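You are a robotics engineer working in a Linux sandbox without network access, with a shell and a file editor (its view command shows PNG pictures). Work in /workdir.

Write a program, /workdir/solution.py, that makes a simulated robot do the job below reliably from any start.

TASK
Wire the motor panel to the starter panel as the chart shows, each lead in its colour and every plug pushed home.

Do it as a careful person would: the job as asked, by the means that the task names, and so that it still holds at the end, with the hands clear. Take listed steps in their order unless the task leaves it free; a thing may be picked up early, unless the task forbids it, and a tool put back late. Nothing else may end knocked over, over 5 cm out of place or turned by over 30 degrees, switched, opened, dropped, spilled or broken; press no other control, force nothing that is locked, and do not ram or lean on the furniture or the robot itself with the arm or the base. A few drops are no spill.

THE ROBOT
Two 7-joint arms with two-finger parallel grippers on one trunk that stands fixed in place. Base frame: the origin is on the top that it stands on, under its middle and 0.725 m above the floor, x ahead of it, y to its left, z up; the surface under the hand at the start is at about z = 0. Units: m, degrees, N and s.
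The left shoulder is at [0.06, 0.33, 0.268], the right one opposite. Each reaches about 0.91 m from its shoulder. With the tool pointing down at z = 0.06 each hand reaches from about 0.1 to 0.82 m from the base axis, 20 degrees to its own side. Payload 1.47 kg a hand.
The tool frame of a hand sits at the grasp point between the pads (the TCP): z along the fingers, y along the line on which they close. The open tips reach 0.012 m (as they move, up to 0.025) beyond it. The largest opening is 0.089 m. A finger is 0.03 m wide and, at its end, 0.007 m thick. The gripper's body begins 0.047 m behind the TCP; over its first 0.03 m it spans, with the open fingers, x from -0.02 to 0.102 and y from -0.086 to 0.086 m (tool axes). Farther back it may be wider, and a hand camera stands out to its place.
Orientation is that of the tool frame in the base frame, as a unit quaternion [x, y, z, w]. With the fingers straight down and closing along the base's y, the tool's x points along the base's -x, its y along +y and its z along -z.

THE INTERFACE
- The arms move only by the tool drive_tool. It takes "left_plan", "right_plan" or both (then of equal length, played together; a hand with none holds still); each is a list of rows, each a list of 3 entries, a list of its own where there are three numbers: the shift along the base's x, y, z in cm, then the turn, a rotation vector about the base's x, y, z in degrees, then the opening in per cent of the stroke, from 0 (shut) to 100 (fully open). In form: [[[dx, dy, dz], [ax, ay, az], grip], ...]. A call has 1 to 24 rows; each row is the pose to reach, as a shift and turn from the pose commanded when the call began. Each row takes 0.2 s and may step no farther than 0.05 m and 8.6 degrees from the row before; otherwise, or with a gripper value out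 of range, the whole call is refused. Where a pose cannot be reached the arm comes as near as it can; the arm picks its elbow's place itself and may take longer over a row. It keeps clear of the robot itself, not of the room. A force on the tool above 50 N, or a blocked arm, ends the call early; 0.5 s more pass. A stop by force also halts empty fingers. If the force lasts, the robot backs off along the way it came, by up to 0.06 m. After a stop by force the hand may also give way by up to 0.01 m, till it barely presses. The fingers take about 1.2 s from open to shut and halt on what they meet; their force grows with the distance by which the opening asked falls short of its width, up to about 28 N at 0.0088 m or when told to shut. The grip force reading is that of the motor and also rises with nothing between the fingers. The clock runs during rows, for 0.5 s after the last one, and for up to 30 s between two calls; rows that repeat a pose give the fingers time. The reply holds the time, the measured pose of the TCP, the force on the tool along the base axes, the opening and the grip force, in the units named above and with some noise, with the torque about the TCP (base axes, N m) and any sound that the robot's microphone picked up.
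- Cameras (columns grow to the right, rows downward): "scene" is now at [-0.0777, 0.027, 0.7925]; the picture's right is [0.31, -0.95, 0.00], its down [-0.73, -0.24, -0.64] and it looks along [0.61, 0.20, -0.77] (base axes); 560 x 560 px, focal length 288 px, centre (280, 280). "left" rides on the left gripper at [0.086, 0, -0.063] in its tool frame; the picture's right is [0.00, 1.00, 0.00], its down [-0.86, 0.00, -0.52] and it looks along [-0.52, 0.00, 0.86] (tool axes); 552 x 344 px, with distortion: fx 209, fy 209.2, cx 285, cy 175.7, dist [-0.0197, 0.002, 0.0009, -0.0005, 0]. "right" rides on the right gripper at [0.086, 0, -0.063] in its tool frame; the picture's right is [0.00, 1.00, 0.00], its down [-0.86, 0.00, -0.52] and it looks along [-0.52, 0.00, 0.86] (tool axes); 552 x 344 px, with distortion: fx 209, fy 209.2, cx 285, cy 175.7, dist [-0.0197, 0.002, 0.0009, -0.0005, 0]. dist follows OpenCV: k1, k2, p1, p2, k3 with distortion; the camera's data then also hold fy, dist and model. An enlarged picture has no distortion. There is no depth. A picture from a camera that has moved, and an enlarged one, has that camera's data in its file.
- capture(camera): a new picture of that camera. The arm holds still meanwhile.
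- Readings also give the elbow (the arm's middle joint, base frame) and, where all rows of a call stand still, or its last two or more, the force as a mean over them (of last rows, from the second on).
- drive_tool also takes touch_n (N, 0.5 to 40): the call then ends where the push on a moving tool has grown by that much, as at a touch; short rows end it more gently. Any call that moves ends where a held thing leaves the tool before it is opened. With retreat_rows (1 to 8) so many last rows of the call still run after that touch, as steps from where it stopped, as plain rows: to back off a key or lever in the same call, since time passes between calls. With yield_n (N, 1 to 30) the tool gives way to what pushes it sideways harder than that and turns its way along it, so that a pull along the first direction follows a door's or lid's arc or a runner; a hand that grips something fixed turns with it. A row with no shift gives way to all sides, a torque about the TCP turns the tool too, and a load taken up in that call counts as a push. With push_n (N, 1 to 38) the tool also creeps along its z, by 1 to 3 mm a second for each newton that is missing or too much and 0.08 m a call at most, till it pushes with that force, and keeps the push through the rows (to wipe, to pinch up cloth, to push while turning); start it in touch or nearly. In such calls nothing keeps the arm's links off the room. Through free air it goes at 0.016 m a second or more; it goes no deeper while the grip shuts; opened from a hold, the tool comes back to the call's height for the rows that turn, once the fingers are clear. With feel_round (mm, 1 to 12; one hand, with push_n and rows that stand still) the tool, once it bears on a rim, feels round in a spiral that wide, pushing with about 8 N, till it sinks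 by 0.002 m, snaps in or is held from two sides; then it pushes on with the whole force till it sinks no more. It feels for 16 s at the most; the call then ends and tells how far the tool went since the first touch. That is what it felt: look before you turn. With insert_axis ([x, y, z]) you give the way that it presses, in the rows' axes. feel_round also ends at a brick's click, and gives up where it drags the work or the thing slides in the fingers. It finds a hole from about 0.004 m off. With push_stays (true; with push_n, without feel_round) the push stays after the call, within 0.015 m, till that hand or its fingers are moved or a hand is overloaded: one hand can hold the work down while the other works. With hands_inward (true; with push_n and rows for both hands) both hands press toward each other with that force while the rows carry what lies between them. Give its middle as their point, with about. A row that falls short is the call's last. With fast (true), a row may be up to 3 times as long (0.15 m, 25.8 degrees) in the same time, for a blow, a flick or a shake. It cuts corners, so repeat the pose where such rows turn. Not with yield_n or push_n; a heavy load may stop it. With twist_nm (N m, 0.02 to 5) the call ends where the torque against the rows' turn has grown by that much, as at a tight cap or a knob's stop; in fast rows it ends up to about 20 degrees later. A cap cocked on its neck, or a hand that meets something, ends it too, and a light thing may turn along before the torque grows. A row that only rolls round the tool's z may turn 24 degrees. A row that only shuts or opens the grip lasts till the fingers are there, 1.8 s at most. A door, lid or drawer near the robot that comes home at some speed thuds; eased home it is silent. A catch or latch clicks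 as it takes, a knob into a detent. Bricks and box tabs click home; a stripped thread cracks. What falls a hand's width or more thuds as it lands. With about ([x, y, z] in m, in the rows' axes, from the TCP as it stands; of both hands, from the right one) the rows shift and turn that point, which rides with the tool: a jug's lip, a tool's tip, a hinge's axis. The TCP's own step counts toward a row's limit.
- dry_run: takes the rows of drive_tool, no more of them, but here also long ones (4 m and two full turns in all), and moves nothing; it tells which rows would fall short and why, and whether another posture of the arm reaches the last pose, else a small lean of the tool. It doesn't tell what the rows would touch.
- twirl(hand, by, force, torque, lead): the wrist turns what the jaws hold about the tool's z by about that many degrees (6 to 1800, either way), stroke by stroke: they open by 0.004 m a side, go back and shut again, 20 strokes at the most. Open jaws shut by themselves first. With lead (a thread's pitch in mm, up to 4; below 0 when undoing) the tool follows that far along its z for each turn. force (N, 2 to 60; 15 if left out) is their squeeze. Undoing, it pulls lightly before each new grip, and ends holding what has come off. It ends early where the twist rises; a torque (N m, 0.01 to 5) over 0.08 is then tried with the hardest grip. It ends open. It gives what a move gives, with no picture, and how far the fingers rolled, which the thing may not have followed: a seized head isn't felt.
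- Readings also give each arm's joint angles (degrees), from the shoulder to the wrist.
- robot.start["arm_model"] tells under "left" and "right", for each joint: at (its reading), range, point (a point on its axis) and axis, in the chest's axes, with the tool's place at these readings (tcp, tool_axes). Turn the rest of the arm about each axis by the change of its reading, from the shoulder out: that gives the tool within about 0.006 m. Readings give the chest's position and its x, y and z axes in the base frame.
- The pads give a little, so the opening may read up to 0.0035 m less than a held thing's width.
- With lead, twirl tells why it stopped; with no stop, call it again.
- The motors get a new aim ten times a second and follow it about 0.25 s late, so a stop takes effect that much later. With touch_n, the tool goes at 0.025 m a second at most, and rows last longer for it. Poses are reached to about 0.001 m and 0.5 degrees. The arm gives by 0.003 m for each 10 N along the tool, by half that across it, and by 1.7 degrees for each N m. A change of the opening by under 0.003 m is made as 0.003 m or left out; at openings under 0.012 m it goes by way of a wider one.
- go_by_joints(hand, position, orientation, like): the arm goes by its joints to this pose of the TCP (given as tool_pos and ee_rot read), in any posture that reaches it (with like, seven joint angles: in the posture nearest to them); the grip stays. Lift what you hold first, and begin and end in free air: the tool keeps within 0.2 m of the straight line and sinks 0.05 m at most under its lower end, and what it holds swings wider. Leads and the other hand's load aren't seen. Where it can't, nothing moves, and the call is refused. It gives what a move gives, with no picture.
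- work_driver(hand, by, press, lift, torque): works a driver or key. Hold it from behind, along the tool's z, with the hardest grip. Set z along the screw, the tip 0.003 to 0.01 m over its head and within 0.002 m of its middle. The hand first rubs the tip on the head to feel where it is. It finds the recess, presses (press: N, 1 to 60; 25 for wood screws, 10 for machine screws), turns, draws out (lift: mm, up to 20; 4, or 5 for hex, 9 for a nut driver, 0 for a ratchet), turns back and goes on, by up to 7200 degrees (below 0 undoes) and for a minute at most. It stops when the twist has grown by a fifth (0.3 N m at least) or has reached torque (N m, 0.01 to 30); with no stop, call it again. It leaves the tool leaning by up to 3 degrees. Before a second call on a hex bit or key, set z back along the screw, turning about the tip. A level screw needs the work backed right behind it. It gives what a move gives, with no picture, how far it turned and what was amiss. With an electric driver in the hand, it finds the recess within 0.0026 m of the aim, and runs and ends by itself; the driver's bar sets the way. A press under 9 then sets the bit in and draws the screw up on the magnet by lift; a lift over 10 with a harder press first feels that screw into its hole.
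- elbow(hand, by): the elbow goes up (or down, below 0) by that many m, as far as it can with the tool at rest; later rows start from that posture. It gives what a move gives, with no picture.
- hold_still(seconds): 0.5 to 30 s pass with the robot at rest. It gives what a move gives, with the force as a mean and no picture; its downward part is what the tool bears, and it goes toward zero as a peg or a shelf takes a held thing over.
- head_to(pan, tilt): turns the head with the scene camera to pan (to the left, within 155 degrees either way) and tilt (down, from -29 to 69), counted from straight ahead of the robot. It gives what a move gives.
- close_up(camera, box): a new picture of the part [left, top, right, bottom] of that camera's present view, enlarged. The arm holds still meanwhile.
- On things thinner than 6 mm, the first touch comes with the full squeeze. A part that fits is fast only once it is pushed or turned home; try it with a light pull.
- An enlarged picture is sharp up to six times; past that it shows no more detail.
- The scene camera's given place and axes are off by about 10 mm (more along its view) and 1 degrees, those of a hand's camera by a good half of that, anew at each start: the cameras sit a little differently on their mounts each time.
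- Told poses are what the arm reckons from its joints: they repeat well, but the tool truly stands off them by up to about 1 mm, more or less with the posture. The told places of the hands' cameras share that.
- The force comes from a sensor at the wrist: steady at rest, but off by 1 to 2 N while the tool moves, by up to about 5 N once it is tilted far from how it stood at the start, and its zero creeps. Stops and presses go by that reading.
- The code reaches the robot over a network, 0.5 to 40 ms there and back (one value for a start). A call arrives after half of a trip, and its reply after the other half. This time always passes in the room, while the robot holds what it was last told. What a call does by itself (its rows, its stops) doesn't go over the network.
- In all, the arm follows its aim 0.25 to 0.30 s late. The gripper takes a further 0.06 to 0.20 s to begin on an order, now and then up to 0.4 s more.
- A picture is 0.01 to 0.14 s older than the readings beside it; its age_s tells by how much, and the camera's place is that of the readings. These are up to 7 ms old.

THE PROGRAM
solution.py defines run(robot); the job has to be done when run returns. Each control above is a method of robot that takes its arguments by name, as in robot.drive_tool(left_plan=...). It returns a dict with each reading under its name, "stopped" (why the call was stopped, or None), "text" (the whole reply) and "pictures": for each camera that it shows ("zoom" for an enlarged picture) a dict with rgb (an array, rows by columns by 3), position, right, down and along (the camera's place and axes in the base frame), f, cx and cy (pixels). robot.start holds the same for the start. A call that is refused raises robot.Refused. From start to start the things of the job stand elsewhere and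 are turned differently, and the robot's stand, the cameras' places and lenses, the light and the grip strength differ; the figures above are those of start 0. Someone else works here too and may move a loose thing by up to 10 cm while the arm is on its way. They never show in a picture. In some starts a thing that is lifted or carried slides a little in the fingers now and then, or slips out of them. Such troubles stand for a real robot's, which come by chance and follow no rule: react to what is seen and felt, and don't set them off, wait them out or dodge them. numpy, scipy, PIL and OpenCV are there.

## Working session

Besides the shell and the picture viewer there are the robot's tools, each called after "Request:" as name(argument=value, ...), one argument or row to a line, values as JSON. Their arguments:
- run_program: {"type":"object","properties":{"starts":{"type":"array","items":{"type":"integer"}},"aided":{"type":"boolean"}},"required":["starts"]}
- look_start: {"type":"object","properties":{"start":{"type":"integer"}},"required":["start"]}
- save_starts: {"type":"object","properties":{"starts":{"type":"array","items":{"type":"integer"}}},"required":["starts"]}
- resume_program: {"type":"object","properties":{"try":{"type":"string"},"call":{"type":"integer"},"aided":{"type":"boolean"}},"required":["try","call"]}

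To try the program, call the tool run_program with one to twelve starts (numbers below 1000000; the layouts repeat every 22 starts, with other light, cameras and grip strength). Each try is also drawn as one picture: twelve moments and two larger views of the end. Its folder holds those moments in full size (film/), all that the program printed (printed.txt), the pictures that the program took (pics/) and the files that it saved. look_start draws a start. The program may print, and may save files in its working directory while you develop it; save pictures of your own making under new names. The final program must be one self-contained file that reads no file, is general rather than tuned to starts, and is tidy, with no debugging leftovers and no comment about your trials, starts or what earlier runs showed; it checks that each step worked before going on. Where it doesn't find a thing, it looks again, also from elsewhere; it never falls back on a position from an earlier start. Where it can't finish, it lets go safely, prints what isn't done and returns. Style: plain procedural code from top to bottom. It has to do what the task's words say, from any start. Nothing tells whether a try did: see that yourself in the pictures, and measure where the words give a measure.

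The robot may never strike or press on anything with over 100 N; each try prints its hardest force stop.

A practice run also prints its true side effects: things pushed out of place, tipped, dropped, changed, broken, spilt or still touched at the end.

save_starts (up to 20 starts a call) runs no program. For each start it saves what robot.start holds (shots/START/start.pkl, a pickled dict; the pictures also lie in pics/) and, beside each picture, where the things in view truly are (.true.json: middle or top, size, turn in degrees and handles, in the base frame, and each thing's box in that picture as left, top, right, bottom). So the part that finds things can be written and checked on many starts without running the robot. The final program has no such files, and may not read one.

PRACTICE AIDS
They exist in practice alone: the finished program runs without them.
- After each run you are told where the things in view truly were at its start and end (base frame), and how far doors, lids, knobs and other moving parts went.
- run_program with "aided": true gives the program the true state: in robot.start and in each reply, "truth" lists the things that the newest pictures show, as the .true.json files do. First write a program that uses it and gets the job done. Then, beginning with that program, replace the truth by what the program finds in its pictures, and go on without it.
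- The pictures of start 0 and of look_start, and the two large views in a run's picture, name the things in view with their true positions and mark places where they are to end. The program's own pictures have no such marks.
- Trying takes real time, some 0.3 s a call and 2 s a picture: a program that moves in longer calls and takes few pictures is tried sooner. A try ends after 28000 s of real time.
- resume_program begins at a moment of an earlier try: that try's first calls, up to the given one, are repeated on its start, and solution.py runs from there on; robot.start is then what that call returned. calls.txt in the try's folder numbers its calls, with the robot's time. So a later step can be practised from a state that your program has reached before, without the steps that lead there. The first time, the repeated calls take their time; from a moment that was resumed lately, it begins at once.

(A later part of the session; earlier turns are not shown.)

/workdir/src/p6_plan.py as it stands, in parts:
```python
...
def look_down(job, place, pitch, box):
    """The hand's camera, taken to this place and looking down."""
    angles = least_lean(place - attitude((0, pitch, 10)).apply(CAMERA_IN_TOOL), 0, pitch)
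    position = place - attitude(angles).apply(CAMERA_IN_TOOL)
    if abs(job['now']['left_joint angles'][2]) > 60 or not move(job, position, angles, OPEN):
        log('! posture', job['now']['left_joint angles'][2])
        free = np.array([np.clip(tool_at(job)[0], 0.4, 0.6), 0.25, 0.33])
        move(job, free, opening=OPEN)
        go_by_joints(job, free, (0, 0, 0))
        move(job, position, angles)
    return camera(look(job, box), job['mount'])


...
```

Request:
run_program(
  starts=[0,1,2,3,7,8,11,12,14,15,19,20],
)

```text
start 0: the program ran to its end; ended at 1292 s after 610 calls; force stops 0; side effects: none; picture: runs/019_start0/film.png
truly, at the start (base frame, m): brown test lead middle [0.486, 0.273, 0.003]; brown plug middle [0.526, 0.157, 0.006], turned -175.0 degrees; brown plug middle [0.47, 0.151, 0.006], turned -175.0 degrees; black test lead middle [0.838, 0.237, 0.003]; black plug middle [0.857, 0.116, 0.006], turned -180.0 degrees; black plug middle [0.801, 0.119, 0.006], turned 173.0 degrees; grey test lead middle [0.359, 0.376, 0.001]; grey plug middle [0.385, 0.256, 0.006], turned 179.0 degrees; grey plug middle [0.329, 0.257, 0.006], turned 179.0 degrees; red test lead middle [0.743, 0.262, 0.003]; red plug middle [0.728, 0.14, 0.006], turned 161.0 degrees; red plug middle [0.676, 0.16, 0.006], turned 158.0 degrees; yellow test lead middle [0.211, 0.291, 0.003]; yellow plug middle [0.247, 0.173, 0.006], turned -176.0 degrees; yellow plug middle [0.191, 0.169, 0.006], turned -176.0 degrees; blue test lead middle [0.571, 0.306, 0.003]
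truly, at the end (base frame, m): brown test lead middle [0.604, 0.182, 0.027]; brown plug middle [0.734, 0.088, 0.05], turned -180.0 degrees; brown plug middle [0.47, 0.088, 0.05], turned -171.0 degrees; black test lead middle [0.563, 0.168, 0.037]; black plug middle [0.436, 0.088, 0.05], turned 0.0 degrees; black plug middle [0.7, 0.088, 0.05], turned -180.0 degrees; grey test lead middle [0.536, 0.184, 0.032]; grey plug middle [0.666, 0.088, 0.05], turned -180.0 degrees; grey plug middle [0.402, 0.088, 0.05], turned -180.0 degrees; red test lead middle [0.483, 0.169, 0.033]; red plug middle [0.334, 0.088, 0.05], turned 0.0 degrees; red plug middle [0.632, 0.088, 0.05], turned -180.0 degrees; yellow test lead middle [0.45, 0.171, 0.029]; yellow plug middle [0.3, 0.089, 0.05], turned 179.0 degrees; blue test lead middle [0.463, 0.219, 0.008]; blue plug middle [0.58, 0.239, 0.006], turned 109.0 degrees
seated 12 1292.1

start 1: the program ran to its end; ended at 1798 s after 912 calls; force stops 0; side effects: none; picture: runs/019_start1/film.png
truly, at the start (base frame, m): brown test lead middle [0.55, 0.332, 0.003]; brown plug middle [0.593, 0.217, 0.006], turned -173.0 degrees; brown plug middle [0.537, 0.21, 0.006], turned -173.0 degrees; black test lead middle [0.835, 0.263, 0.003]; black plug middle [0.854, 0.142, 0.006], turned 176.0 degrees; black plug middle [0.798, 0.146, 0.006], turned 176.0 degrees; grey test lead middle [0.296, 0.318, 0.004]; grey plug middle [0.327, 0.198, 0.006], turned -177.0 degrees; grey plug middle [0.275, 0.197, 0.006], turned 179.0 degrees; red test lead middle [0.716, 0.284, 0.003]; red plug middle [0.728, 0.162, 0.006], turned 172.0 degrees; red plug middle [0.672, 0.17, 0.006], turned 172.0 degrees; yellow test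 lead middle [0.231, 0.37, 0.001]; yellow plug middle [0.226, 0.252, 0.006], turned 162.0 degrees; yellow plug middle [0.173, 0.258, 0.006], turned 165.0 degrees; blue test lead middle [0.565, 0.238, 0.004]
truly, at the end (base frame, m): brown test lead middle [0.603, 0.18, 0.025]; brown plug middle [0.47, 0.088, 0.05], turned 180.0 degrees; black test lead middle [0.568, 0.174, 0.032]; black plug middle [0.7, 0.088, 0.05], turned 0.0 degrees; black plug middle [0.436, 0.088, 0.05], turned 0.0 degrees; grey test lead middle [0.296, 0.318, 0.004]; grey plug middle [0.327, 0.198, 0.006], turned -177.0 degrees; grey plug middle [0.275, 0.197, 0.006], turned 179.0 degrees; red test lead middle [0.482, 0.173, 0.026]; red plug middle [0.631, 0.094, 0.05], turned -179.0 degrees; red plug middle [0.334, 0.088, 0.05], turned 180.0 degrees; yellow test lead middle [0.231, 0.37, 0.001]; yellow plug middle [0.226, 0.252, 0.006], turned 162.0 degrees; yellow plug middle [0.173, 0.258, 0.006], turned 165.0 degrees; blue test lead middle [0.466, 0.194, 0.023]; blue plug middle [0.564, 0.088, 0.05], turned -180.0 degrees
seated 10 1798.4

start 2: the program ran to its end; ended at 1953 s after 1019 calls; force stops 0; side effects: none; picture: runs/019_start2/film.png
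truly, at the start (base frame, m): brown test lead middle [0.482, 0.258, 0.003]; brown plug middle [0.529, 0.144, 0.006], turned -170.0 degrees; brown plug middle [0.474, 0.135, 0.006], turned -170.0 degrees; black test lead middle [0.882, 0.235, 0.003]; black plug middle [0.873, 0.112, 0.006], turned 163.0 degrees; black plug middle [0.82, 0.128, 0.006], turned 163.0 degrees; grey test lead middle [0.296, 0.255, 0.003]; grey plug middle [0.325, 0.136, 0.006], turned -180.0 degrees; grey plug middle [0.269, 0.135, 0.006], turned -180.0 degrees; red test lead middle [0.719, 0.256, 0.003]; red plug middle [0.727, 0.133, 0.006], turned 171.0 degrees; red plug middle [0.672, 0.142, 0.006], turned 171.0 degrees; yellow test lead middle [0.191, 0.16, 0.003]; yellow plug middle [0.195, 0.037, 0.006], turned 169.0 degrees; yellow plug middle [0.14, 0.048, 0.006], turned 169.0 degrees; blue test lead middle [0.586, 0.303, 0.003]
truly, at the end (base frame, m): brown test lead middle [0.602, 0.181, 0.024]; brown plug middle [0.734, 0.088, 0.05], turned -179.0 degrees; brown plug middle [0.47, 0.088, 0.05], turned 180.0 degrees; black test lead middle [0.692, 0.292, 0.01]; black plug middle [0.701, 0.415, -0.122], turned -47.0 degrees; black plug middle [0.7, 0.088, 0.05], turned 180.0 degrees; grey test lead middle [0.54, 0.168, 0.035]; grey plug middle [0.402, 0.088, 0.05], turned -179.0 degrees; grey plug middle [0.666, 0.088, 0.05], turned -180.0 degrees; red test lead middle [0.485, 0.175, 0.03]; red plug middle [0.632, 0.088, 0.05], turned -180.0 degrees; red plug middle [0.335, 0.095, 0.049], turned 178.0 degrees; yellow test lead middle [0.448, 0.17, 0.041]; yellow plug middle [0.3, 0.088, 0.05], turned 167.0 degrees; yellow plug middle [0.598, 0.088, 0.05], turned -180.0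 degrees; blue test lead middle [0.465, 0.196, 0.021]
seated 13 1952.8

start 3: the program ran to its end; ended at 1912 s after 993 calls; force stops 0; side effects: none; picture: runs/019_start3/film.png
truly, at the start (base frame, m): brown test lead middle [0.56, 0.245, 0.003]; brown plug middle [0.529, 0.126, 0.006], turned 152.0 degrees; brown plug middle [0.479, 0.151, 0.006], turned 153.0 degrees; black test lead middle [0.754, 0.193, 0.003]; black plug middle [0.84, 0.105, 0.006], turned -148.0 degrees; black plug middle [0.793, 0.075, 0.006], turned -148.0 degrees; grey test lead middle [0.277, 0.272, 0.003]; grey plug middle [0.337, 0.164, 0.006], turned -161.0 degrees; grey plug middle [0.283, 0.149, 0.006], turned -170.0 degrees; red test lead middle [0.648, 0.259, 0.005]; red plug middle [0.724, 0.16, 0.006], turned -156.0 degrees; red plug middle [0.673, 0.14, 0.006], turned -154.0 degrees; yellow test lead middle [0.2, 0.199, 0.003]; yellow plug middle [0.182, 0.076, 0.006], turned 159.0 degrees; yellow plug middle [0.131, 0.099, 0.006], turned 158.0 degrees; blue test lead middle [0.604, 0.281, 0.005]
truly, at the end (base frame, m): brown test lead middle [0.596, 0.175, 0.032]; brown plug middle [0.47, 0.088, 0.05], turned 0.0 degrees; brown plug middle [0.734, 0.088, 0.05], turned -179.0 degrees; black test lead middle [0.65, 0.259, 0.026]; black plug middle [0.489, 0.303, 0.006], turned -84.0 degrees; black plug middle [0.7, 0.088, 0.05], turned -180.0 degrees; grey test lead middle [0.531, 0.178, 0.024]; grey plug middle [0.402, 0.088, 0.05], turned 0.0 degrees; grey plug middle [0.666, 0.088, 0.05], turned 180.0 degrees; red test lead middle [0.486, 0.176, 0.028]; red plug middle [0.632, 0.088, 0.05], turned -180.0 degrees; red plug middle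 [0.335, 0.095, 0.049], turned 177.0 degrees; yellow test lead middle [0.445, 0.158, 0.03]; yellow plug middle [0.3, 0.088, 0.05], turned 0.0 degrees; blue test lead middle [0.466, 0.196, 0.026]; blue plug middle [0.564, 0.088, 0.05], turned 180.0 degrees
seated 13 1912.0

start 7: the program ran to its end; ended at 1350 s after 622 calls; force stops 0; side effects: sd black a on the floor; sd black b on the floor; picture: runs/019_start7/film.png
truly, at the start (base frame, m): brown test lead middle [0.494, 0.273, 0.003]; brown plug middle [0.516, 0.151, 0.006], turned 177.0 degrees; brown plug middle [0.46, 0.154, 0.006], turned 177.0 degrees; black test lead middle [0.836, 0.216, 0.003]; black plug middle [0.867, 0.097, 0.006], turned -178.0 degrees; black plug middle [0.811, 0.095, 0.006], turned -178.0 degrees; grey test lead middle [0.288, 0.281, 0.005]; grey plug middle [0.336, 0.166, 0.006], turned -171.0 degrees; grey plug middle [0.284, 0.16, 0.006], turned -168.0 degrees; red test lead middle [0.695, 0.267, 0.003]; red plug middle [0.726, 0.148, 0.006], turned -178.0 degrees; red plug middle [0.67, 0.147, 0.006], turned -178.0 degrees; yellow test lead middle [0.212, 0.223, 0.004]; yellow plug middle [0.19, 0.103, 0.006], turned 159.0 degrees; yellow plug middle [0.14, 0.124, 0.006], turned 157.0 degrees; blue test lead middle [0.591, 0.297, 0.003]
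truly, at the end (base frame, m): brown test lead middle [0.595, 0.171, 0.032]; brown plug middle [0.47, 0.088, 0.05], turned 0.0 degrees; brown plug middle [0.734, 0.088, 0.05], turned -180.0 degrees; black test lead middle [0.619, 0.294, -0.719]; black plug middle [0.643, 0.482, -0.719], turned 178.0 degrees; black plug middle [0.477, 0.175, -0.719], turned -62.0 degrees; grey test lead middle [0.597, 0.272, 0.004]; grey plug middle [0.477, 0.288, 0.007], turned 75.0 degrees; grey plug middle [0.483, 0.265, 0.006], turned 94.0 degrees; red test lead middle [0.483, 0.172, 0.032]; red plug middle [0.632, 0.088, 0.05], turned -180.0 degrees; red plug middle [0.334, 0.088, 0.05], turned 180.0 degrees; yellow test lead middle [0.204, 0.288, 0.003]; yellow plug middle [0.216, 0.178, 0.006], turned 165.0 degrees; yellow plug middle [0.156, 0.164, 0.006], turned 165.0 degrees; blue test lead middle [0.465, 0.194, 0.023]
seated 8 1350.3

start 8: the program ran to its end; ended at 1852 s after 988 calls; force stops 0; side effects: none; picture: runs/019_start8/film.png
truly, at the start (base frame, m): brown test lead middle [0.52, 0.259, 0.003]; brown plug middle [0.539, 0.137, 0.006], turned 176.0 degrees; brown plug middle [0.483, 0.141, 0.006], turned 176.0 degrees; black test lead middle [0.806, 0.294, 0.003]; black plug middle [0.827, 0.172, 0.006], turned -178.0 degrees; black plug middle [0.778, 0.177, 0.006], turned 177.0 degrees; grey test lead middle [0.399, 0.336, 0.003]; grey plug middle [0.4, 0.212, 0.006], turned 167.0 degrees; grey plug middle [0.345, 0.225, 0.006], turned 167.0 degrees; red test lead middle [0.733, 0.247, 0.003]; red plug middle [0.731, 0.126, 0.006], turned 166.0 degrees; red plug middle [0.676, 0.137, 0.006], turned 164.0 degrees; yellow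 test lead middle [0.249, 0.371, 0.001]; yellow plug middle [0.248, 0.248, 0.006], turned 166.0 degrees; yellow plug middle [0.193, 0.261, 0.006], turned 166.0 degrees; blue test lead middle [0.608, 0.286, 0.003]
truly, at the end (base frame, m): brown test lead middle [0.603, 0.181, 0.023]; brown plug middle [0.734, 0.088, 0.05], turned -180.0 degrees; brown plug middle [0.47, 0.088, 0.05], turned 179.0 degrees; black test lead middle [0.816, 0.295, 0.003]; black plug middle [0.827, 0.173, 0.006], turned 180.0 degrees; black plug middle [0.779, 0.179, 0.006], turned 171.0 degrees; grey test lead middle [0.536, 0.182, 0.024]; grey plug middle [0.402, 0.088, 0.05], turned 179.0 degrees; red test lead middle [0.482, 0.173, 0.036]; red plug middle [0.632, 0.088, 0.05], turned -179.0 degrees; red plug middle [0.334, 0.088, 0.05], turned 180.0 degrees; yellow test lead middle [0.449, 0.166, 0.042]; yellow plug middle [0.3, 0.094, 0.05], turned 33.0 degrees; blue test lead middle [0.462, 0.197, 0.026]; blue plug middle [0.368, 0.094, 0.049], turned 0.0 degrees; blue plug middle [0.564, 0.088, 0.05], turned 180.0 degrees
seated 12 1851.9

start 11: the program ran to its end; ended at 1522 s after 811 calls; force stops 0; side effects: none; picture: runs/019_start11/film.png
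truly, at the start (base frame, m): brown test lead middle [0.497, 0.322, 0.004]; brown plug middle [0.524, 0.199, 0.006], turned 179.0 degrees; brown plug middle [0.459, 0.205, 0.006], turned 178.0 degrees; black test lead middle [0.769, 0.273, 0.003]; black plug middle [0.825, 0.164, 0.006], turned -166.0 degrees; black plug middle [0.77, 0.15, 0.006], turned -166.0 degrees; grey test lead middle [0.255, 0.309, 0.003]; grey plug middle [0.337, 0.217, 0.006], turned -151.0 degrees; grey plug middle [0.288, 0.19, 0.006], turned -151.0 degrees; red test lead middle [0.69, 0.274, 0.004]; red plug middle [0.726, 0.15, 0.006], turned -173.0 degrees; red plug middle [0.667, 0.159, 0.006], turned -173.0 degrees; yellow test lead middle [0.122, 0.18, 0.003]; yellow plug middle [0.177, 0.07, 0.006], turned -167.0 degrees; yellow plug middle [0.122, 0.057, 0.006], turned -167.0 degrees; blue test lead middle [0.619, 0.271, 0.004]
truly, at the end (base frame, m): brown test lead middle [0.606, 0.182, 0.022]; brown plug middle [0.734, 0.088, 0.05], turned -179.0 degrees; brown plug middle [0.471, 0.093, 0.05], turned 179.0 degrees; black test lead middle [0.566, 0.181, 0.035]; black plug middle [0.436, 0.088, 0.05], turned 0.0 degrees; black plug middle [0.7, 0.088, 0.05], turned -180.0 degrees; grey test lead middle [0.537, 0.181, 0.027]; grey plug middle [0.666, 0.088, 0.05], turned -180.0 degrees; grey plug middle [0.402, 0.088, 0.05], turned -180.0 degrees; red test lead middle [0.482, 0.169, 0.037]; red plug middle [0.334, 0.088, 0.05], turned 0.0 degrees; red plug middle [0.632, 0.088, 0.05], turned -180.0 degrees; yellow test lead middle [0.447, 0.162, 0.031]; yellow plug middle [0.3, 0.088, 0.05], turned -1.0 degrees; yellow plug middle [0.598, 0.088, 0.05], turned -179.0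 degrees; blue test lead middle [0.461, 0.196, 0.037]
seated 14 1521.9

start 12: the program ran to its end; ended at 1923 s after 986 calls; force stops 0; side effects: none; picture: runs/019_start12/film.png
truly, at the start (base frame, m): brown test lead middle [0.533, 0.325, 0.003]; brown plug middle [0.531, 0.202, 0.006], turned 166.0 degrees; brown plug middle [0.476, 0.216, 0.006], turned 166.0 degrees; black test lead middle [0.863, 0.21, 0.003]; black plug middle [0.878, 0.088, 0.006], turned 174.0 degrees; black plug middle [0.823, 0.094, 0.006], turned 174.0 degrees; grey test lead middle [0.274, 0.258, 0.003]; grey plug middle [0.33, 0.148, 0.006], turned -166.0 degrees; grey plug middle [0.275, 0.135, 0.006], turned -166.0 degrees; red test lead middle [0.696, 0.299, 0.003]; red plug middle [0.737, 0.183, 0.006], turned -174.0 degrees; red plug middle [0.681, 0.177, 0.006], turned -174.0 degrees; yellow test lead middle [0.247, 0.357, 0.003]; yellow plug middle [0.23, 0.237, 0.007], turned 157.0 degrees; yellow plug middle [0.175, 0.255, 0.006], turned 159.0 degrees; blue test lead middle [0.567, 0.248, 0.003]
truly, at the end (base frame, m): brown test lead middle [0.601, 0.18, 0.028]; brown plug middle [0.47, 0.088, 0.05], turned 180.0 degrees; black test lead middle [0.761, 0.229, 0.003]; black plug middle [0.826, 0.116, 0.006], turned -160.0 degrees; black plug middle [0.761, 0.112, 0.006], turned -162.0 degrees; grey test lead middle [0.534, 0.166, 0.036]; grey plug middle [0.402, 0.088, 0.05], turned 0.0 degrees; grey plug middle [0.666, 0.088, 0.05], turned -180.0 degrees; red test lead middle [0.485, 0.17, 0.028]; red plug middle [0.632, 0.088, 0.05], turned -179.0 degrees; red plug middle [0.334, 0.088, 0.05], turned 180.0 degrees; yellow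 test lead middle [0.451, 0.166, 0.029]; yellow plug middle [0.598, 0.088, 0.05], turned 0.0 degrees; yellow plug middle [0.3, 0.088, 0.05], turned -7.0 degrees; blue test lead middle [0.488, 0.186, 0.026]; blue plug middle [0.564, 0.088, 0.05], turned -180.0 degrees
seated 12 1923.3

start 14: the program ran to its end; ended at 1830 s after 941 calls; force stops 0; side effects: none; picture: runs/019_start14/film.png
truly, at the start (base frame, m): brown test lead middle [0.489, 0.268, 0.003]; brown plug middle [0.523, 0.15, 0.006], turned -177.0 degrees; brown plug middle [0.467, 0.147, 0.006], turned -177.0 degrees; black test lead middle [0.779, 0.289, 0.003]; black plug middle [0.812, 0.171, 0.006], turned -177.0 degrees; black plug middle [0.756, 0.168, 0.006], turned -177.0 degrees; grey test lead middle [0.305, 0.251, 0.003]; grey plug middle [0.323, 0.128, 0.006], turned 175.0 degrees; grey plug middle [0.267, 0.135, 0.006], turned 175.0 degrees; red test lead middle [0.676, 0.284, 0.003]; red plug middle [0.714, 0.166, 0.006], turned -176.0 degrees; red plug middle [0.658, 0.162, 0.006], turned -176.0 degrees; yellow test lead middle [0.189, 0.301, 0.003]; yellow plug middle [0.213, 0.181, 0.006], turned 178.0 degrees; yellow plug middle [0.157, 0.183, 0.006], turned 178.0 degrees; blue test lead middle [0.59, 0.301, 0.003]
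truly, at the end (base frame, m): brown test lead middle [0.602, 0.18, 0.022]; brown plug middle [0.734, 0.088, 0.05], turned -179.0 degrees; brown plug middle [0.47, 0.088, 0.05], turned 180.0 degrees; black test lead middle [0.566, 0.182, 0.034]; black plug middle [0.436, 0.088, 0.05], turned 0.0 degrees; black plug middle [0.7, 0.088, 0.05], turned -180.0 degrees; grey test lead middle [0.534, 0.182, 0.025]; grey plug middle [0.402, 0.088, 0.05], turned 180.0 degrees; red test lead middle [0.482, 0.172, 0.037]; red plug middle [0.334, 0.088, 0.05], turned 0.0 degrees; red plug middle [0.632, 0.088, 0.05], turned 1.0 degrees; yellow test lead middle [0.596, 0.239, 0.027]; yellow plug middle [0.462, 0.299, 0.006], turned -65.0 degrees; yellow plug middle [0.598, 0.088, 0.05], turned 180.0 degrees; blue test lead middle [0.463, 0.198, 0.03]; blue plug middle [0.368, 0.095, 0.049], turned -1.0 degrees
seated 13 1829.6

start 15: the program ran to its end; ended at 1809 s after 904 calls; force stops 1, the hardest at 50 N; side effects: none; picture: runs/019_start15/film.png
truly, at the start (base frame, m): brown test lead middle [0.496, 0.273, 0.003]; brown plug middle [0.534, 0.156, 0.006], turned -175.0 degrees; brown plug middle [0.478, 0.151, 0.006], turned -175.0 degrees; black test lead middle [0.773, 0.286, 0.003]; black plug middle [0.828, 0.177, 0.006], turned -166.0 degrees; black plug middle [0.774, 0.163, 0.006], turned -166.0 degrees; grey test lead middle [0.345, 0.247, 0.003]; grey plug middle [0.324, 0.126, 0.006], turned 157.0 degrees; grey plug middle [0.273, 0.148, 0.006], turned 157.0 degrees; red test lead middle [0.653, 0.308, 0.004]; red plug middle [0.718, 0.2, 0.006], turned -159.0 degrees; red plug middle [0.668, 0.19, 0.006], turned -160.0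 degrees; yellow test lead middle [0.117, 0.189, 0.003]; yellow plug middle [0.206, 0.105, 0.006], turned -147.0 degrees; yellow plug middle [0.159, 0.074, 0.006], turned -147.0 degrees; blue test lead middle [0.592, 0.279, 0.004]
truly, at the end (base frame, m): brown test lead middle [0.6, 0.183, 0.022]; brown plug middle [0.734, 0.088, 0.05], turned -180.0 degrees; brown plug middle [0.47, 0.094, 0.049], turned 179.0 degrees; black test lead middle [0.565, 0.182, 0.037]; black plug middle [0.436, 0.088, 0.05], turned 0.0 degrees; black plug middle [0.7, 0.088, 0.05], turned -180.0 degrees; grey test lead middle [0.531, 0.181, 0.037]; grey plug middle [0.402, 0.088, 0.05], turned 0.0 degrees; grey plug middle [0.666, 0.088, 0.05], turned -180.0 degrees; red test lead middle [0.561, 0.238, 0.022]; red plug middle [0.681, 0.194, 0.007], turned 159.0 degrees; red plug middle [0.666, 0.214, 0.006], turned -116.0 degrees; yellow test lead middle [0.451, 0.169, 0.03]; yellow plug middle [0.301, 0.095, 0.049], turned -2.0 degrees; yellow plug middle [0.598, 0.088, 0.05], turned -180.0 degrees; blue test lead middle [0.525, 0.295, 0.003]
seated 10 1808.9

start 19: the program ran to its end; ended at 992 s after 513 calls; force stops 0; side effects: none; picture: runs/019_start19/film.png
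truly, at the start (base frame, m): brown test lead middle [0.5, 0.259, 0.003]; brown plug middle [0.537, 0.14, 0.006], turned -174.0 degrees; brown plug middle [0.481, 0.138, 0.006], turned -180.0 degrees; black test lead middle [0.741, 0.18, 0.003]; black plug middle [0.787, 0.066, 0.006], turned -145.0 degrees; grey test lead middle [0.325, 0.293, 0.003]; grey plug middle [0.326, 0.169, 0.006], turned 167.0 degrees; grey plug middle [0.271, 0.182, 0.006], turned 167.0 degrees; red test lead middle [0.694, 0.291, 0.005]; red plug middle [0.747, 0.177, 0.007], turned -168.0 degrees; red plug middle [0.695, 0.173, 0.008], turned -162.0 degrees; yellow test lead middle [0.223, 0.385, 0.0]; yellow plug middle [0.233, 0.263, 0.006], turned 172.0 degrees; yellow plug middle [0.178, 0.271, 0.006], turned 172.0 degrees; blue test lead middle [0.637, 0.279, 0.004]; blue plug middle [0.643, 0.155, 0.006], turned 173.0 degrees
truly, at the end (base frame, m): brown test lead middle [0.602, 0.18, 0.023]; brown plug middle [0.734, 0.088, 0.05], turned -179.0 degrees; brown plug middle [0.47, 0.088, 0.05], turned 180.0 degrees; black test lead middle [0.567, 0.176, 0.034]; black plug middle [0.436, 0.088, 0.05], turned 180.0 degrees; black plug middle [0.7, 0.088, 0.05], turned -180.0 degrees; grey test lead middle [0.535, 0.182, 0.026]; grey plug middle [0.402, 0.088, 0.05], turned 180.0 degrees; red test lead middle [0.482, 0.174, 0.037]; red plug middle [0.334, 0.088, 0.05], turned 0.0 degrees; red plug middle [0.632, 0.088, 0.05], turned 0.0 degrees; yellow test lead middle [0.448, 0.168, 0.035]; yellow plug middle [0.3, 0.088, 0.05], turned 0.0 degrees; yellow plug middle [0.598, 0.088, 0.05], turned -180.0 degrees; blue test lead middle [0.46, 0.195, 0.036]; blue plug middle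 [0.368, 0.088, 0.05], turned 0.0 degrees
seated 14 991.9

start 20: the program ran to its end; ended at 1908 s after 1006 calls; force stops 0; side effects: none; picture: runs/019_start20/film.png
truly, at the start (base frame, m): brown test lead middle [0.48, 0.303, 0.004]; brown plug middle [0.516, 0.192, 0.006], turned -177.0 degrees; brown plug middle [0.471, 0.176, 0.006], turned -174.0 degrees; black test lead middle [0.734, 0.348, 0.003]; black plug middle [0.753, 0.227, 0.006], turned 176.0 degrees; black plug middle [0.698, 0.231, 0.006], turned 176.0 degrees; grey test lead middle [0.282, 0.25, 0.003]; grey plug middle [0.325, 0.134, 0.006], turned -173.0 degrees; grey plug middle [0.27, 0.127, 0.006], turned -173.0 degrees; red test lead middle [0.708, 0.242, 0.003]; red plug middle [0.727, 0.121, 0.006], turned 176.0 degrees; red plug middle [0.671, 0.125, 0.006], turned 176.0 degrees; yellow test lead middle [0.18, 0.132, 0.003]; yellow plug middle [0.182, 0.009, 0.006], turned 168.0 degrees; yellow plug middle [0.128, 0.02, 0.006], turned 168.0 degrees; blue test lead middle [0.555, 0.257, 0.003]
truly, at the end (base frame, m): brown test lead middle [0.6, 0.181, 0.023]; brown plug middle [0.47, 0.088, 0.05], turned 179.0 degrees; black test lead middle [0.626, 0.291, 0.003]; black plug middle [0.535, 0.231, 0.006], turned 91.0 degrees; black plug middle [0.49, 0.285, 0.006], turned 107.0 degrees; grey test lead middle [0.533, 0.177, 0.043]; grey plug middle [0.402, 0.088, 0.05], turned -1.0 degrees; grey plug middle [0.666, 0.088, 0.05], turned -179.0 degrees; red test lead middle [0.485, 0.174, 0.029]; red plug middle [0.632, 0.088, 0.05], turned -180.0 degrees; red plug middle [0.335, 0.094, 0.05], turned 178.0 degrees; yellow test lead middle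 [0.448, 0.17, 0.04]; yellow plug middle [0.3, 0.088, 0.05], turned 13.0 degrees; yellow plug middle [0.598, 0.088, 0.05], turned -180.0 degrees; blue test lead middle [0.465, 0.193, 0.021]; blue plug middle [0.564, 0.088, 0.05], turned 180.0 degrees
seated 12 1907.7
```

```bash
cd /workdir; python tmp/steps.py 019_start0 019_start1 019_start2 019_start3 019_start7 019_start8 | sed 's/, None/,-/g; s/\[None/[-/; s/, /,/g; s/! posture/P/g; s/socket /s/; s/landing /L/; s/,buried / b/; s/colour //'| cut -c1-260
```

```text
== 019_start0
1 L28 t35  brown,.525,.157,5,s13,L.494,.299 ! lay 15 1 [-0.052  0.034] f S
2 L72 t100  brown,.562,.365,-90,s6 f S
3 L106 t145  yellow,.247,.172,4,s9,L.448,.299 ! lay 55 1 [-0.061 -0.007] f S |sv5
4 L151 t229  yellow,.614,.374,-173,s1 P -93.4 |sv5
5 L179 t280 un 9,yellow,s9,L.468,.299,missed by .07 POP ! lay 55 0 [-0.061  0.049] f S
6 L206 t336  yellow,.513,.347,-96,s1 f S t |sv5
7 L241 t388 point .761,.338,pose -93.99999999999997,0,red,L.512,.299 bTrue t P -69.5 |sv5
8 L278 t451 point .736,.296,pose -98.5,0,red,L.512,.299 bTrue t |sv5
9 L312 t512 point .723,.3,pose -76.5,0,red,L.512,.299 bTrue t P -105.3 |sv5
10 L349 t589  red,.538,.348,-92,s10,L.432,.299 ! lay 15 -1 [0.028 0.055] f S t P -123.2
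11 L378 t654  red,.436,.321,-87,s2 f S t |sv3
12 L409 t695 point .834,.307,pose -75.99999999999994,-20,black,L.51 ,.299 bFalse t |sv3
13 L439 t754 point .713,.288,pose -232.5,0,black,L.51 ,.299 bFalse t |sv3
14 L470 t816  black,.518,.351,-106,s12,L.51 ,.299 ! lay 55 -1 [-0.014  0.06 ] f S
15 L497 t873  black,.469,.305,-103,s5 f S t P -98.2 |sv3
16 L528 t918  grey,.386,.256,0,s11,L.526,.299 ! lay 15 1 [-0.052  0.034] f S
17 L563 t975 un 11,grey,s11,L.526,.299,missed by -.10066365234359032 POP ! lay 15 0 [-0.052 -0.047] f S |sv5
18 L601 t1049 un 11,grey,s11,L.486,.299,missed by .07 POP ! lay 15 0 [-0.052  0.009] f S
19 L628 t1102  grey,.51 ,.324,-88,s4 f S t
20 L654 t1138  green,.333,.266,-20,s7,L.33 ,.299 ! lay 55 -1 [-0.014  0.06 ] f S t |sv5
21 L691 t1211 un 7,green,s7,L.35 ,.299,missed by .07 POP ! lay 55 0 [-0.014  0.116] f S
22 L718 t1263  green,.353,.27 ,-97,s0 f S t
== 019_start1
1 L28 t34  green,.417,.207,13,s7,L.38 ,.299 ! lay 55 1 [-0.061 -0.007] f ! second push  t ! proud [-,-,-,-,-,-,-,6.4,-,-,-,-,-,-] ! press 7 |sv5
2 L95 t155 un 7,green,s7,L.4,.299,missed by .07 ! lay 55 0 [-0.061  0.049] f ! second push  t ! proud [-,-,-,-,-,-,-,6.4,-,-,-,-,-,-] ! press 7 t
3 L144 t248  green,.376,.229,-66,s0 f S t ! proud [5.9,-,-,-,-,-,-,6.4,-,-,-,-,-,-] ! press 0 t ! press 7 t
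4 L201 t321  red,.729,.159,-7,s10,L.423,.299 ! lay 15 1 [-0.052  0.034] f S ! proud [5.9,-,-,-,-,-,-,6.4,-,-,6.5,-,-,-] ! press 0 t ! press 10 |sv5
5 L270 t445 un 10,red,s10,L.443,.299,missed by .07 POP ! lay 15 0 [-0.052  0.09 ] f t ! second push  t ! proud [6.4,-,-,-,-,-,-,6.4,-,-,7.5,-,-,-] ! press 0 t ! press 10 t
6 L329 t550  red,.471,.271,-88,s2 f S t ! proud [5.9,-,6.0,-,-,-,-,6.4,-,-,6.5,-,-,-] ! press 2 t ! press 10 t
7 L384 t629 point .583,.31 ,pose -103.5,0,blue,L.465,.299 bTrue t ! proud [5.9,-,6.0,-,-,-,-,6.4,-,-,6.5,-,-,-] ! press 2 t
8 L429 t711  blue,.541,.246,-102,s8,L.385,.299 ! lay 55 1 [-0.061 -0.007] f S t ! proud [5.9,-,6.0,-,-,-,-,6.4,5.9,-,6.5,-,-,-] ! press 2 t ! press 8
9 L479 t807  blue,.406,.335,-98,s3 f S t ! proud [5.9,-,6.5,7.0,-,-,-,6.4,5.9,-,6.5,-,-,-] ! press 3 t ! press 8
10 L532 t883 point .604,.403,pose -104.0,0,brown,L.525,.299 bTrue P -95.0 ! proud [6.4,-,6.5,7.0,-,-,-,6.4,6.4,-,6.5,-,-,-] ! press 3 t ! press 8
11 L588 t982  brown,.643,.232,-15,s13,L.525,.299 ! lay 15 -1 [0.028 0.055] f S ! proud [5.9,-,6.0,6.5,-,-,-,6.4,6.4,-,6.5,-,-,6.6] ! press 3 ! press 13
12 L650 t1083 un 13,brown,s13,L.545,.299,missed by -.04319239477901454 POP ! lay 15 0 [0.028 0.02 ] f S ! proud [5.9,-,6.0,7.5,-,-,-,6.4,6.9,-,6.5,-,-,6.6] ! press 13 |sv5
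13 L704 t1182 un 13,brown,s13,L.505,.299,missed by .07 POP ! lay 15 0 [0.028 0.076] f S t ! proud [5.9,-,6.0,7.5,-,-,-,5.9,6.4,-,6.5,-,-,6.6] ! press 13 |sv5 |sv5
14 L772 t1315 un 13,brown,s13,L.525,.299,missed by .07 POP ! lay 15 0 [0.028 0.13 ] f S ! proud [5.9,-,6.0,7.0,-,-,-,6.9,6.9,-,6.5,-,-,6.6] |sv5
15 L828 t1416 un 13,brown,s13,L.545,.299,missed by -.0913963947790146 POP ! lay 15 0 [0.028 0.057] f S t
16 L863 t1476  brown,.56 ,.268,-80,s6 f S t P -104.2
17 L893 t1520 point .847,.342,pose -82.99999999999997,-20,black,L.481,.299 bFalse t
18 L920 t1558 point .736,.269,pose -153.99999999999997,0,black,L.481,.299 bTrue t
19 L950 t1597 point .702,.355,pose -7.49999999999989,0,black,L.481,.299 bTrue t
20 L979 t1650  black,.502,.331,-90,s12,L.481,.299 ! lay 55 -1 [-0.014  0.06 ] f S P -118.9
21 L1017 t1714 un 12,black,s12,L.461,.299,missed by -.044457697873881374 POP ! lay 55 0 [-0.014  0.024] f S
22 L1044 t1766  black,.433,.38 ,-128,s5 f S t
== 019_start2
1 L28 t35  green,.426,.13 ,5,s7,L.371,.299 ! lay 15 1 [-0.052  0.034] f S t ! second push heard: snap
2 L59 t93  green,.354,.314,-94,s0 f S t
3 L93 t131  blue,.637,.186,10,s8,L.375,.299 ! lay 55 1 [-0.061 -0.007] f S ! second push heard: snap t |sv5
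4 L144 t227 un 8,blue,s8,L.355,.299,missed by .07 POP ! lay 55 0 [-0.061  0.049] f ! second push  t ! proud [5.7,-,-,-,-,-,-,5.8,6.2,-,-,-,-,-] ! press 0 t ! press 8 t ! press 7
5 L226 t361  blue,.391,.256,-66,s3 f S t ! proud [5.7,-,-,6.0,-,-,-,5.3,5.7,-,-,-,-,-] ! press 3 t ! press 0 t ! press 8 t ! press 7
6 L300 t473  red,.729,.13 ,-8,s10,L.393,.299 ! lay 15 1 [-0.052  0.034] f S ! proud [5.7,-,-,6.5,-,-,-,5.8,6.2,-,7.0,-,-,-] ! press 3 t ! press 0 t ! press 10 ! press 8 ! press 7
7 L394 t625  red,.454,.319,-96,s2 f t ! second push  t ! proud [5.7,-,6.1,6.0,-,-,-,6.3,6.2,-,5.5,-,-,-] ! press 2 t ! press 3 t ! press 10
8 L464 t735 point .473,.332,pose -88.5,0,brown,L.526,.3 bTrue t P -112.8 ! proud [6.2,-,6.6,6.0,-,-,-,5.8,6.2,-,5.5,-,-,-] ! press 2 t ! press 10
9 L519 t831  brown,.55 ,.253,-97,s13,L.526,.3 ! lay 55 1 [-0.061 -0.007] f S ! proud [5.7,-,7.1,6.5,-,-,-,5.8,6.7,-,5.5,-,-,6.2] ! press 2 t ! press 13
10 L581 t938 un 13,brown,s13,L.546,.3,missed by -.025819888262668733 POP ! lay 55 0 [-0.061 -0.028] f S ! proud [5.7,-,6.1,6.0,-,-,-,5.8,6.2,-,6.0,-,-,6.7] ! press 13
11 L634 t1026  brown,.535,.3,-83,s6 f S ! proud [5.7,-,6.6,7.0,-,-,5.8,5.8,6.2,-,5.5,-,-,5.7] ! press 6 ! press 13
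12 L685 t1105  yellow,.141,.044,-11,s9,L.409,.299 ! lay 15 -1 [0.028 0.055] f S P -114.1 ! proud [5.7,-,6.6,6.5,-,-,5.8,5.3,6.2,6.6,5.5,-,-,-0.3] ! press 6 ! press 9
13 L737 t1204  yellow,.438,.319,-114,s1 f S t ! proud [5.7,5.6,6.6,7.0,-,-,5.8,5.8,6.2,5.6,5.5,-,-,5.7] ! press 6 ! press 1 t ! press 9
14 L796 t1298 point .298,.333,pose -92.0,0,grey,L.458,.3 bTrue t P -126.0 ! proud [5.7,5.6,6.1,5.5,-,-,5.8,5.8,6.2,5.6,5.5,-,-,6.2] ! press 1 t ! press 9
15 L846 t1391  grey,.473,.304,-81,s11,L.458,.3 ! lay 55 -1 [-0.014  0.06 ] f S ! proud [6.2,6.1,6.6,7.0,-,-,5.8,5.3,5.7,5.1,5.5,6.4,-,-0.3] ! press 1 t ! press 11
16 L903 t1499 un 11,grey,s11,L.478,.3,missed by -.04517424409765208 POP ! lay 55 0 [-0.014  0.024] f S ! second push heard: snap ! proud [5.7,6.1,6.6,6.0,-,-,5.8,5.8,6.2,6.1,5.5,6.4,-,0.2] ! press 11
17 L957 t1597 un 11,grey,s11,L.438,.3,missed by -.06472624409765204 POP ! lay 55 0 [-0.014 -0.028] f S ! proud [5.7,5.6,6.1,6.5,-,-,5.8,5.8,6.2,5.6,6.0,5.9,-,5.7] ! press 11
18 L997 t1673  grey,.452,.391,-163,s4 f S t ! proud [5.7,6.1,6.6,6.0,6.4,-,5.8,5.8,6.2,5.6,5.5,6.9,-,-0.3] ! press 4 t
19 L1035 t1735 point .895,.312,pose -91.99999999999994,-35,black,L.502,.3 bFalse t P 1.8 ! proud [5.7,6.1,7.1,6.0,6.4,-,6.3,5.8,6.7,5.1,5.5,6.4,-,-0.3] ! press 4
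20 L1072 t1795 point .85 ,.361,pose -88.49999999999997,-20,black,L.502,.3 bFalse t ! proud [5.7,5.6,6.6,6.0,6.4,-,5.8,5.8,6.2,5.6,6.0,7.4,-,5.7] ! press 4
21 L1107 t1851 point .722,.318,pose -89.5,0,black,L.502,.3 bFalse t ! proud [5.7,5.6,6.6,6.5,6.4,-,5.8,5.8,6.7,5.6,5.5,6.4,-,5.7]
22 L1133 t1905  black,.528,.331,-84,s12,L.502,.3 ! lay 15 -1 [0.028 0.055] f S
== 019_start3
1 L28 t37  green,.434,.144,-2,s7,L.359,.3 ! lay 15 1 [-0.052  0.034] f S |sv5
2 L73 t122 un 7,green,s7,L.379,.3,missed by .07 POP ! lay 15 0 [-0.052  0.09 ] f S
3 L101 t175  green,.369,.234,-69,s0 f S t
4 L135 t212  yellow,.129,.097,-21,s9,L.397,.3 ! lay 55 -1 [-0.014  0.06 ] f S |sv5
5 L179 t296 un 9,yellow,s9,L.417,.3,missed by .07 POP ! lay 55 0 [-0.014  0.116] f S
6 L222 t360  yellow,.4,.305,-119,s1 f S t
7 L254 t402 point .255,.351,pose -79.0,10,grey,L.445,.3 bTrue t P -67.7
8 L288 t461  grey,.462,.27 ,-77,s11,L.445,.3 ! lay 15 -1 [0.028 0.055] f S |sv5
9 L330 t543 un 11,grey,s11,L.445,.3,missed by .07 POP ! lay 15 0 [0.028 0.111] f S
10 L371 t605 un 11,grey,s11,L.425,.3,missed by -.06654950910256519 POP ! lay 15 0 [0.028 0.058] f S P -90.1
11 L414 t674  grey,.417,.305,-88,s4 f S t
12 L444 t713  red,.728,.149,33,s10,L.461,.3 ! lay 55 1 [-0.061 -0.007] f S
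13 L471 t766  red,.509,.277,-61,s2 f t ! second push  t ! proud [5.3,5.9,5.9,-,6.1,-,-,5.9,-,6.0,5.5,5.5,-,-] ! press 4 t ! press 2 t ! press 1 t ! press 0 t ! press 11 ! press 10 ! press 9 ! press 7
14 L589 t948  blue,.719,.149,17,s8,L.343,.3 ! lay 15 1 [-0.052  0.034] f S ! proud [5.3,5.4,6.4,-,6.1,-,-,5.4,5.4,5.5,5.0,5.0,-,-] ! press 4 ! press 2 t ! press 1 t ! press 0 t ! press 11 ! press 10 ! press 9 ! press 8 ! press 7
15 L709 t1145  blue,.348,.316,-96,s3 f S t ! proud [5.3,5.4,6.9,6.5,6.1,-,-,6.4,5.9,5.5,6.0,5.0,-,-] ! press 4 t ! press 2 ! press 1 t ! press 3 t ! press 0 t ! press 11 ! press 10 ! press 9 ! press 8 ! press 7
16 L838 t1345 point .599,.308,pose -14.99999999999994,0,brown,L.523,.299 bTrue t ! proud [5.8,5.9,6.9,7.0,5.6,-,-,5.4,5.4,5.0,5.5,5.0,-,-] ! press 3 t ! press 8
17 L888 t1437  brown,.536,.334,-90,s13,L.523,.299 ! lay 55 -1 [-0.014  0.06 ] t ! second push  P -90.7 ! proud [5.3,5.4,6.4,6.5,6.6,-,-,5.9,6.4,5.5,5.5,5.0,-,5.6] ! press 3 ! press 13 t |sv5
18 L957 t1570 un 13,brown,s13,L.543,.299,missed by .07 ! lay 55 0 [-0.014  0.116] f S ! proud [5.8,5.9,6.9,6.5,5.1,-,-,5.4,5.4,5.5,5.5,4.5,-,5.1] ! press 13 SLIP
19 L1005 t1651 un 13,brown,s13,L.503,.299,missed by -.066494981076058 POP ! lay 55 0 [-0.014  0.063] f S ! proud [5.3,5.4,6.4,7.0,6.1,-,-,4.9,5.9,5.0,5.0,4.0,-,5.1] ! press 13
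20 L1047 t1727  brown,.497,.316,-107,s6 f S ! proud [5.3,5.9,6.4,6.5,6.1,-,6.2,5.4,5.9,5.0,5.0,4.0,-,4.6] ! press 6
21 L1084 t1791 point .722,.263,pose -53.99999999999994,0,black,L.479,.3 bFalse t ! proud [5.3,5.4,6.4,6.5,5.1,-,5.7,5.9,6.4,5.5,5.5,4.5,-,5.6] ! press 6
22 L1121 t1862  black,.507,.372,-106,s12,L.479,.3 ! lay 15 -1 [0.028 0.055] f S
== 019_start7
1 L28 t35  green,.432,.137,2,s7,L.371,.3 t ! lay 15 1 [-0.052  0.034] f S |sv5
2 L74 t127 un 7,green,s7,L.391,.3,missed by .07 POP ! lay 15 0 [-0.052  0.09 ] f S t
3 L102 t182  green,.394,.262,-84,s0 f S t
4 L136 t221  blue,.626,.177,3,s8,L.355,.3 ! lay 55 1 [-0.061 -0.007] f S |sv5
5 L179 t300 un 8,blue,s8,L.375,.3,missed by .07 POP ! lay 55 0 [-0.061  0.049] f S
6 L221 t363 un 8,blue,s8,L.355,.3,missed by -.05818497355460461 POP ! lay 55 0 [-0.061  0.002] f S
7 L248 t418  blue,.391,.316,-87,s3 f S t
8 L280 t455  red,.727,.147,2,s10,L.413,.3 ! lay 15 1 [-0.052  0.034] f S t |sv5
9 L322 t534 un 10,red,s10,L.393,.3,missed by .07 POP ! lay 15 0 [-0.052  0.09 ] f S
10 L363 t597 un 10,red,s10,L.413,.3,missed by -.07163940548253117 POP ! lay 15 0 [-0.052  0.033] f S |sv5
11 L406 t682  red,.621,.375,-164,s2 P -112.0 |sv5
12 L431 t729  red,.621,.375,-164,s2 P -114.8 |sv5 |sv5
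13 L472 t813 un 10,red,s10,L.433,.3,missed by .07 POP ! lay 15 0 [-0.052  0.089] f S
14 L513 t877  red,.51,.27,-80,s2 f t S ! second push heard: snap t P -112.4
15 L550 t933 point .534,.343,pose -99.5,0,brown,L.525,.3 bTrue t
16 L580 t985  brown,.549,.342,-90,s13,L.525,.3 ! lay 55 -1 [-0.014  0.06 ] f S t |sv5
17 L620 t1064 un 13,brown,s13,L.545,.3,missed by .07 POP ! lay 55 0 [-0.014  0.116] f S t
18 L648 t1121  brown,.566,.33 ,-128,s6 f S t
19 L676 t1160 point .831,.297,pose -91.5,-15,black,L.491,.3 bFalse t
20 L703 t1195 point .676,.26 ,pose 1.0,0,black,L.491,.3 bFalse t THUD THUD |sv5
21 L732 t1261 point .282,.358,pose -102.5,5,grey,L.457,.3 bTrue t P -110.1 |sv5
22 L762 t1328 point .679,.274,pose -176.5,0,grey,L.457,.3 bTrue t
== 019_start8
1 L27 t35  green,.414,.123,5,s7,L.328,.299 ! lay 55 1 [-0.061 -0.007] f ! second push  S t ! proud [-,-,-,-,-,-,-,4.8,-,-,-,-,-,-] ! press 7 t
2 L75 t121  green,.33 ,.348,-105,s0 f S t ! proud [5.2,-,-,-,-,-,-,5.3,-,-,-,-,-,-] ! press 0 t ! press 7 t
3 L132 t197 point .523,.337,pose -86.99999999999997,0,brown,L.493,.299 bTrue t ! proud [5.2,-,-,-,-,-,-,4.8,-,-,-,-,-,-] ! press 0 t ! press 7 t
4 L190 t287  brown,.519,.244,-100,s13,L.493,.299 ! lay 15 1 [-0.052  0.034] f S t P -74.2 ! proud [5.2,-,-,-,-,-,-,4.8,-,-,-,-,-,4.7] ! press 0 t ! press 13
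5 L243 t386  brown,.507,.315,-97,s6 f S t ! proud [4.7,-,-,-,-,-,5.3,4.8,-,-,-,-,-,1.7] ! press 6 t
6 L288 t446 point .411,.412,pose -102.5,0,grey,L.454,.299 bTrue ! proud [4.2,-,-,-,-,-,4.8,4.8,-,-,-,-,-,-0.3] ! press 6 t
7 L334 t521  grey,.474,.244,-93,s11,L.454,.299 ! lay 55 1 [-0.061 -0.007] f S ! proud [4.7,-,-,-,-,-,4.8,4.8,-,-,-,6.1,-,1.2] ! press 6 t ! press 11 t
8 L384 t616  grey,.463,.35 ,-102,s4 f S t ! proud [4.7,-,-,-,5.1,-,4.8,5.3,-,-,-,5.1,-,0.2] ! press 4 t ! press 11 t
9 L437 t689 point .576,.363,pose -83.0,0,blue,L.352,.299 bTrue t ! proud [4.7,-,-,-,5.1,-,4.8,4.8,-,-,-,5.1,-,0.2] ! press 4 t ! press 11 t
10 L490 t779  blue,.372,.351,-98,s8,L.352,.299 ! lay 15 -1 [0.028 0.055] f S ! proud [4.7,-,-,-,4.6,-,4.8,4.8,5.4,-,-,5.6,-,0.2] ! press 4 t ! press 8 t
11 L540 t870  blue,.341,.282,-81,s3 f t ! second push  t ! proud [4.2,-,-,5.5,4.6,-,4.3,4.8,4.9,-,-,5.6,-,-1.3] ! press 3 t ! press 8 t
12 L598 t956 point .269,.439,pose -118.5,0,yellow,L.386,.299 bFalse P -101.5 ! proud [4.7,-,-,6.0,5.1,-,4.8,5.3,5.9,-,-,5.1,-,-0.3] ! press 3 t ! press 8 t
13 L650 t1047  yellow,.391,.293,-90,s9,L.386,.299 ! lay 55 -1 [-0.014  0.06 ] f S ! proud [5.2,-,-,6.0,5.1,-,5.8,4.8,4.9,5.9,-,4.6,-,-0.8] ! press 3 t ! press 9 t |sv5
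14 L712 t1163 un 9,yellow,s9,L.406,.299,missed by .07 POP ! lay 55 0 [-0.014  0.116] f S t ! proud [5.2,-,-,6.0,5.1,-,5.3,5.3,4.9,5.9,-,4.6,-,1.2] ! press 9 t
15 L761 t1247 un 9,yellow,s9,L.426,.299,missed by -.03842489584753839 POP ! lay 55 0 [-0.014  0.085] f S ! proud [4.7,-,-,6.0,5.1,-,4.8,5.3,5.4,5.9,-,5.1,-,-0.3] ! press 9 t |sv5
16 L822 t1355 un 9,yellow,s9,L.386,.299,missed by -.028024895847538367 POP ! lay 55 0 [-0.014  0.063] f S ! proud [5.2,-,-,6.0,5.1,-,5.3,5.3,5.4,5.9,-,4.6,-,0.7]
17 L852 t1415  yellow,.357,.276,-90,s1 f t ! second push  t ! proud [4.7,5.3,-,5.5,5.1,-,4.8,4.8,4.9,5.4,-,5.6,-,-1.8] ! press 1 t
18 L898 t1486 point .749,.323,pose -97.99999999999991,0,red,L.47 ,.299 bTrue t ! proud [5.2,5.8,-,5.5,5.1,-,4.8,5.3,5.4,5.9,-,5.1,-,0.2] ! press 1 t
19 L934 t1538  red,.755,.219,37,s10,L.47 ,.299 ! lay 15 1 [-0.052  0.034] f ! second push  t ! proud [5.2,5.8,-,6.0,5.1,-,4.8,5.3,5.4,4.9,6.0,5.1,-,-1.3] ! press 1 t ! press 10 S t
20 L998 t1645 un 10,red,s10,L.43 ,.299,missed by -.0640180680483462 POP ! lay 15 0 [-0.052 -0.017] f S ! proud [4.7,5.3,-,5.5,4.6,-,4.8,4.8,5.4,4.9,6.0,5.6,-,1.2] ! press 10 t |sv5
21 L1047 t1739 un 10,red,s10,L.41 ,.299,missed by .07 POP ! lay 15 0 [-0.052  0.039] f S ! proud [5.7,5.8,-,5.5,5.6,-,4.8,4.8,4.9,5.4,5.5,4.6,-,-0.8] ! press 10 t
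22 L1094 t1819  red,.406,.3,-94,s2 f S t
```

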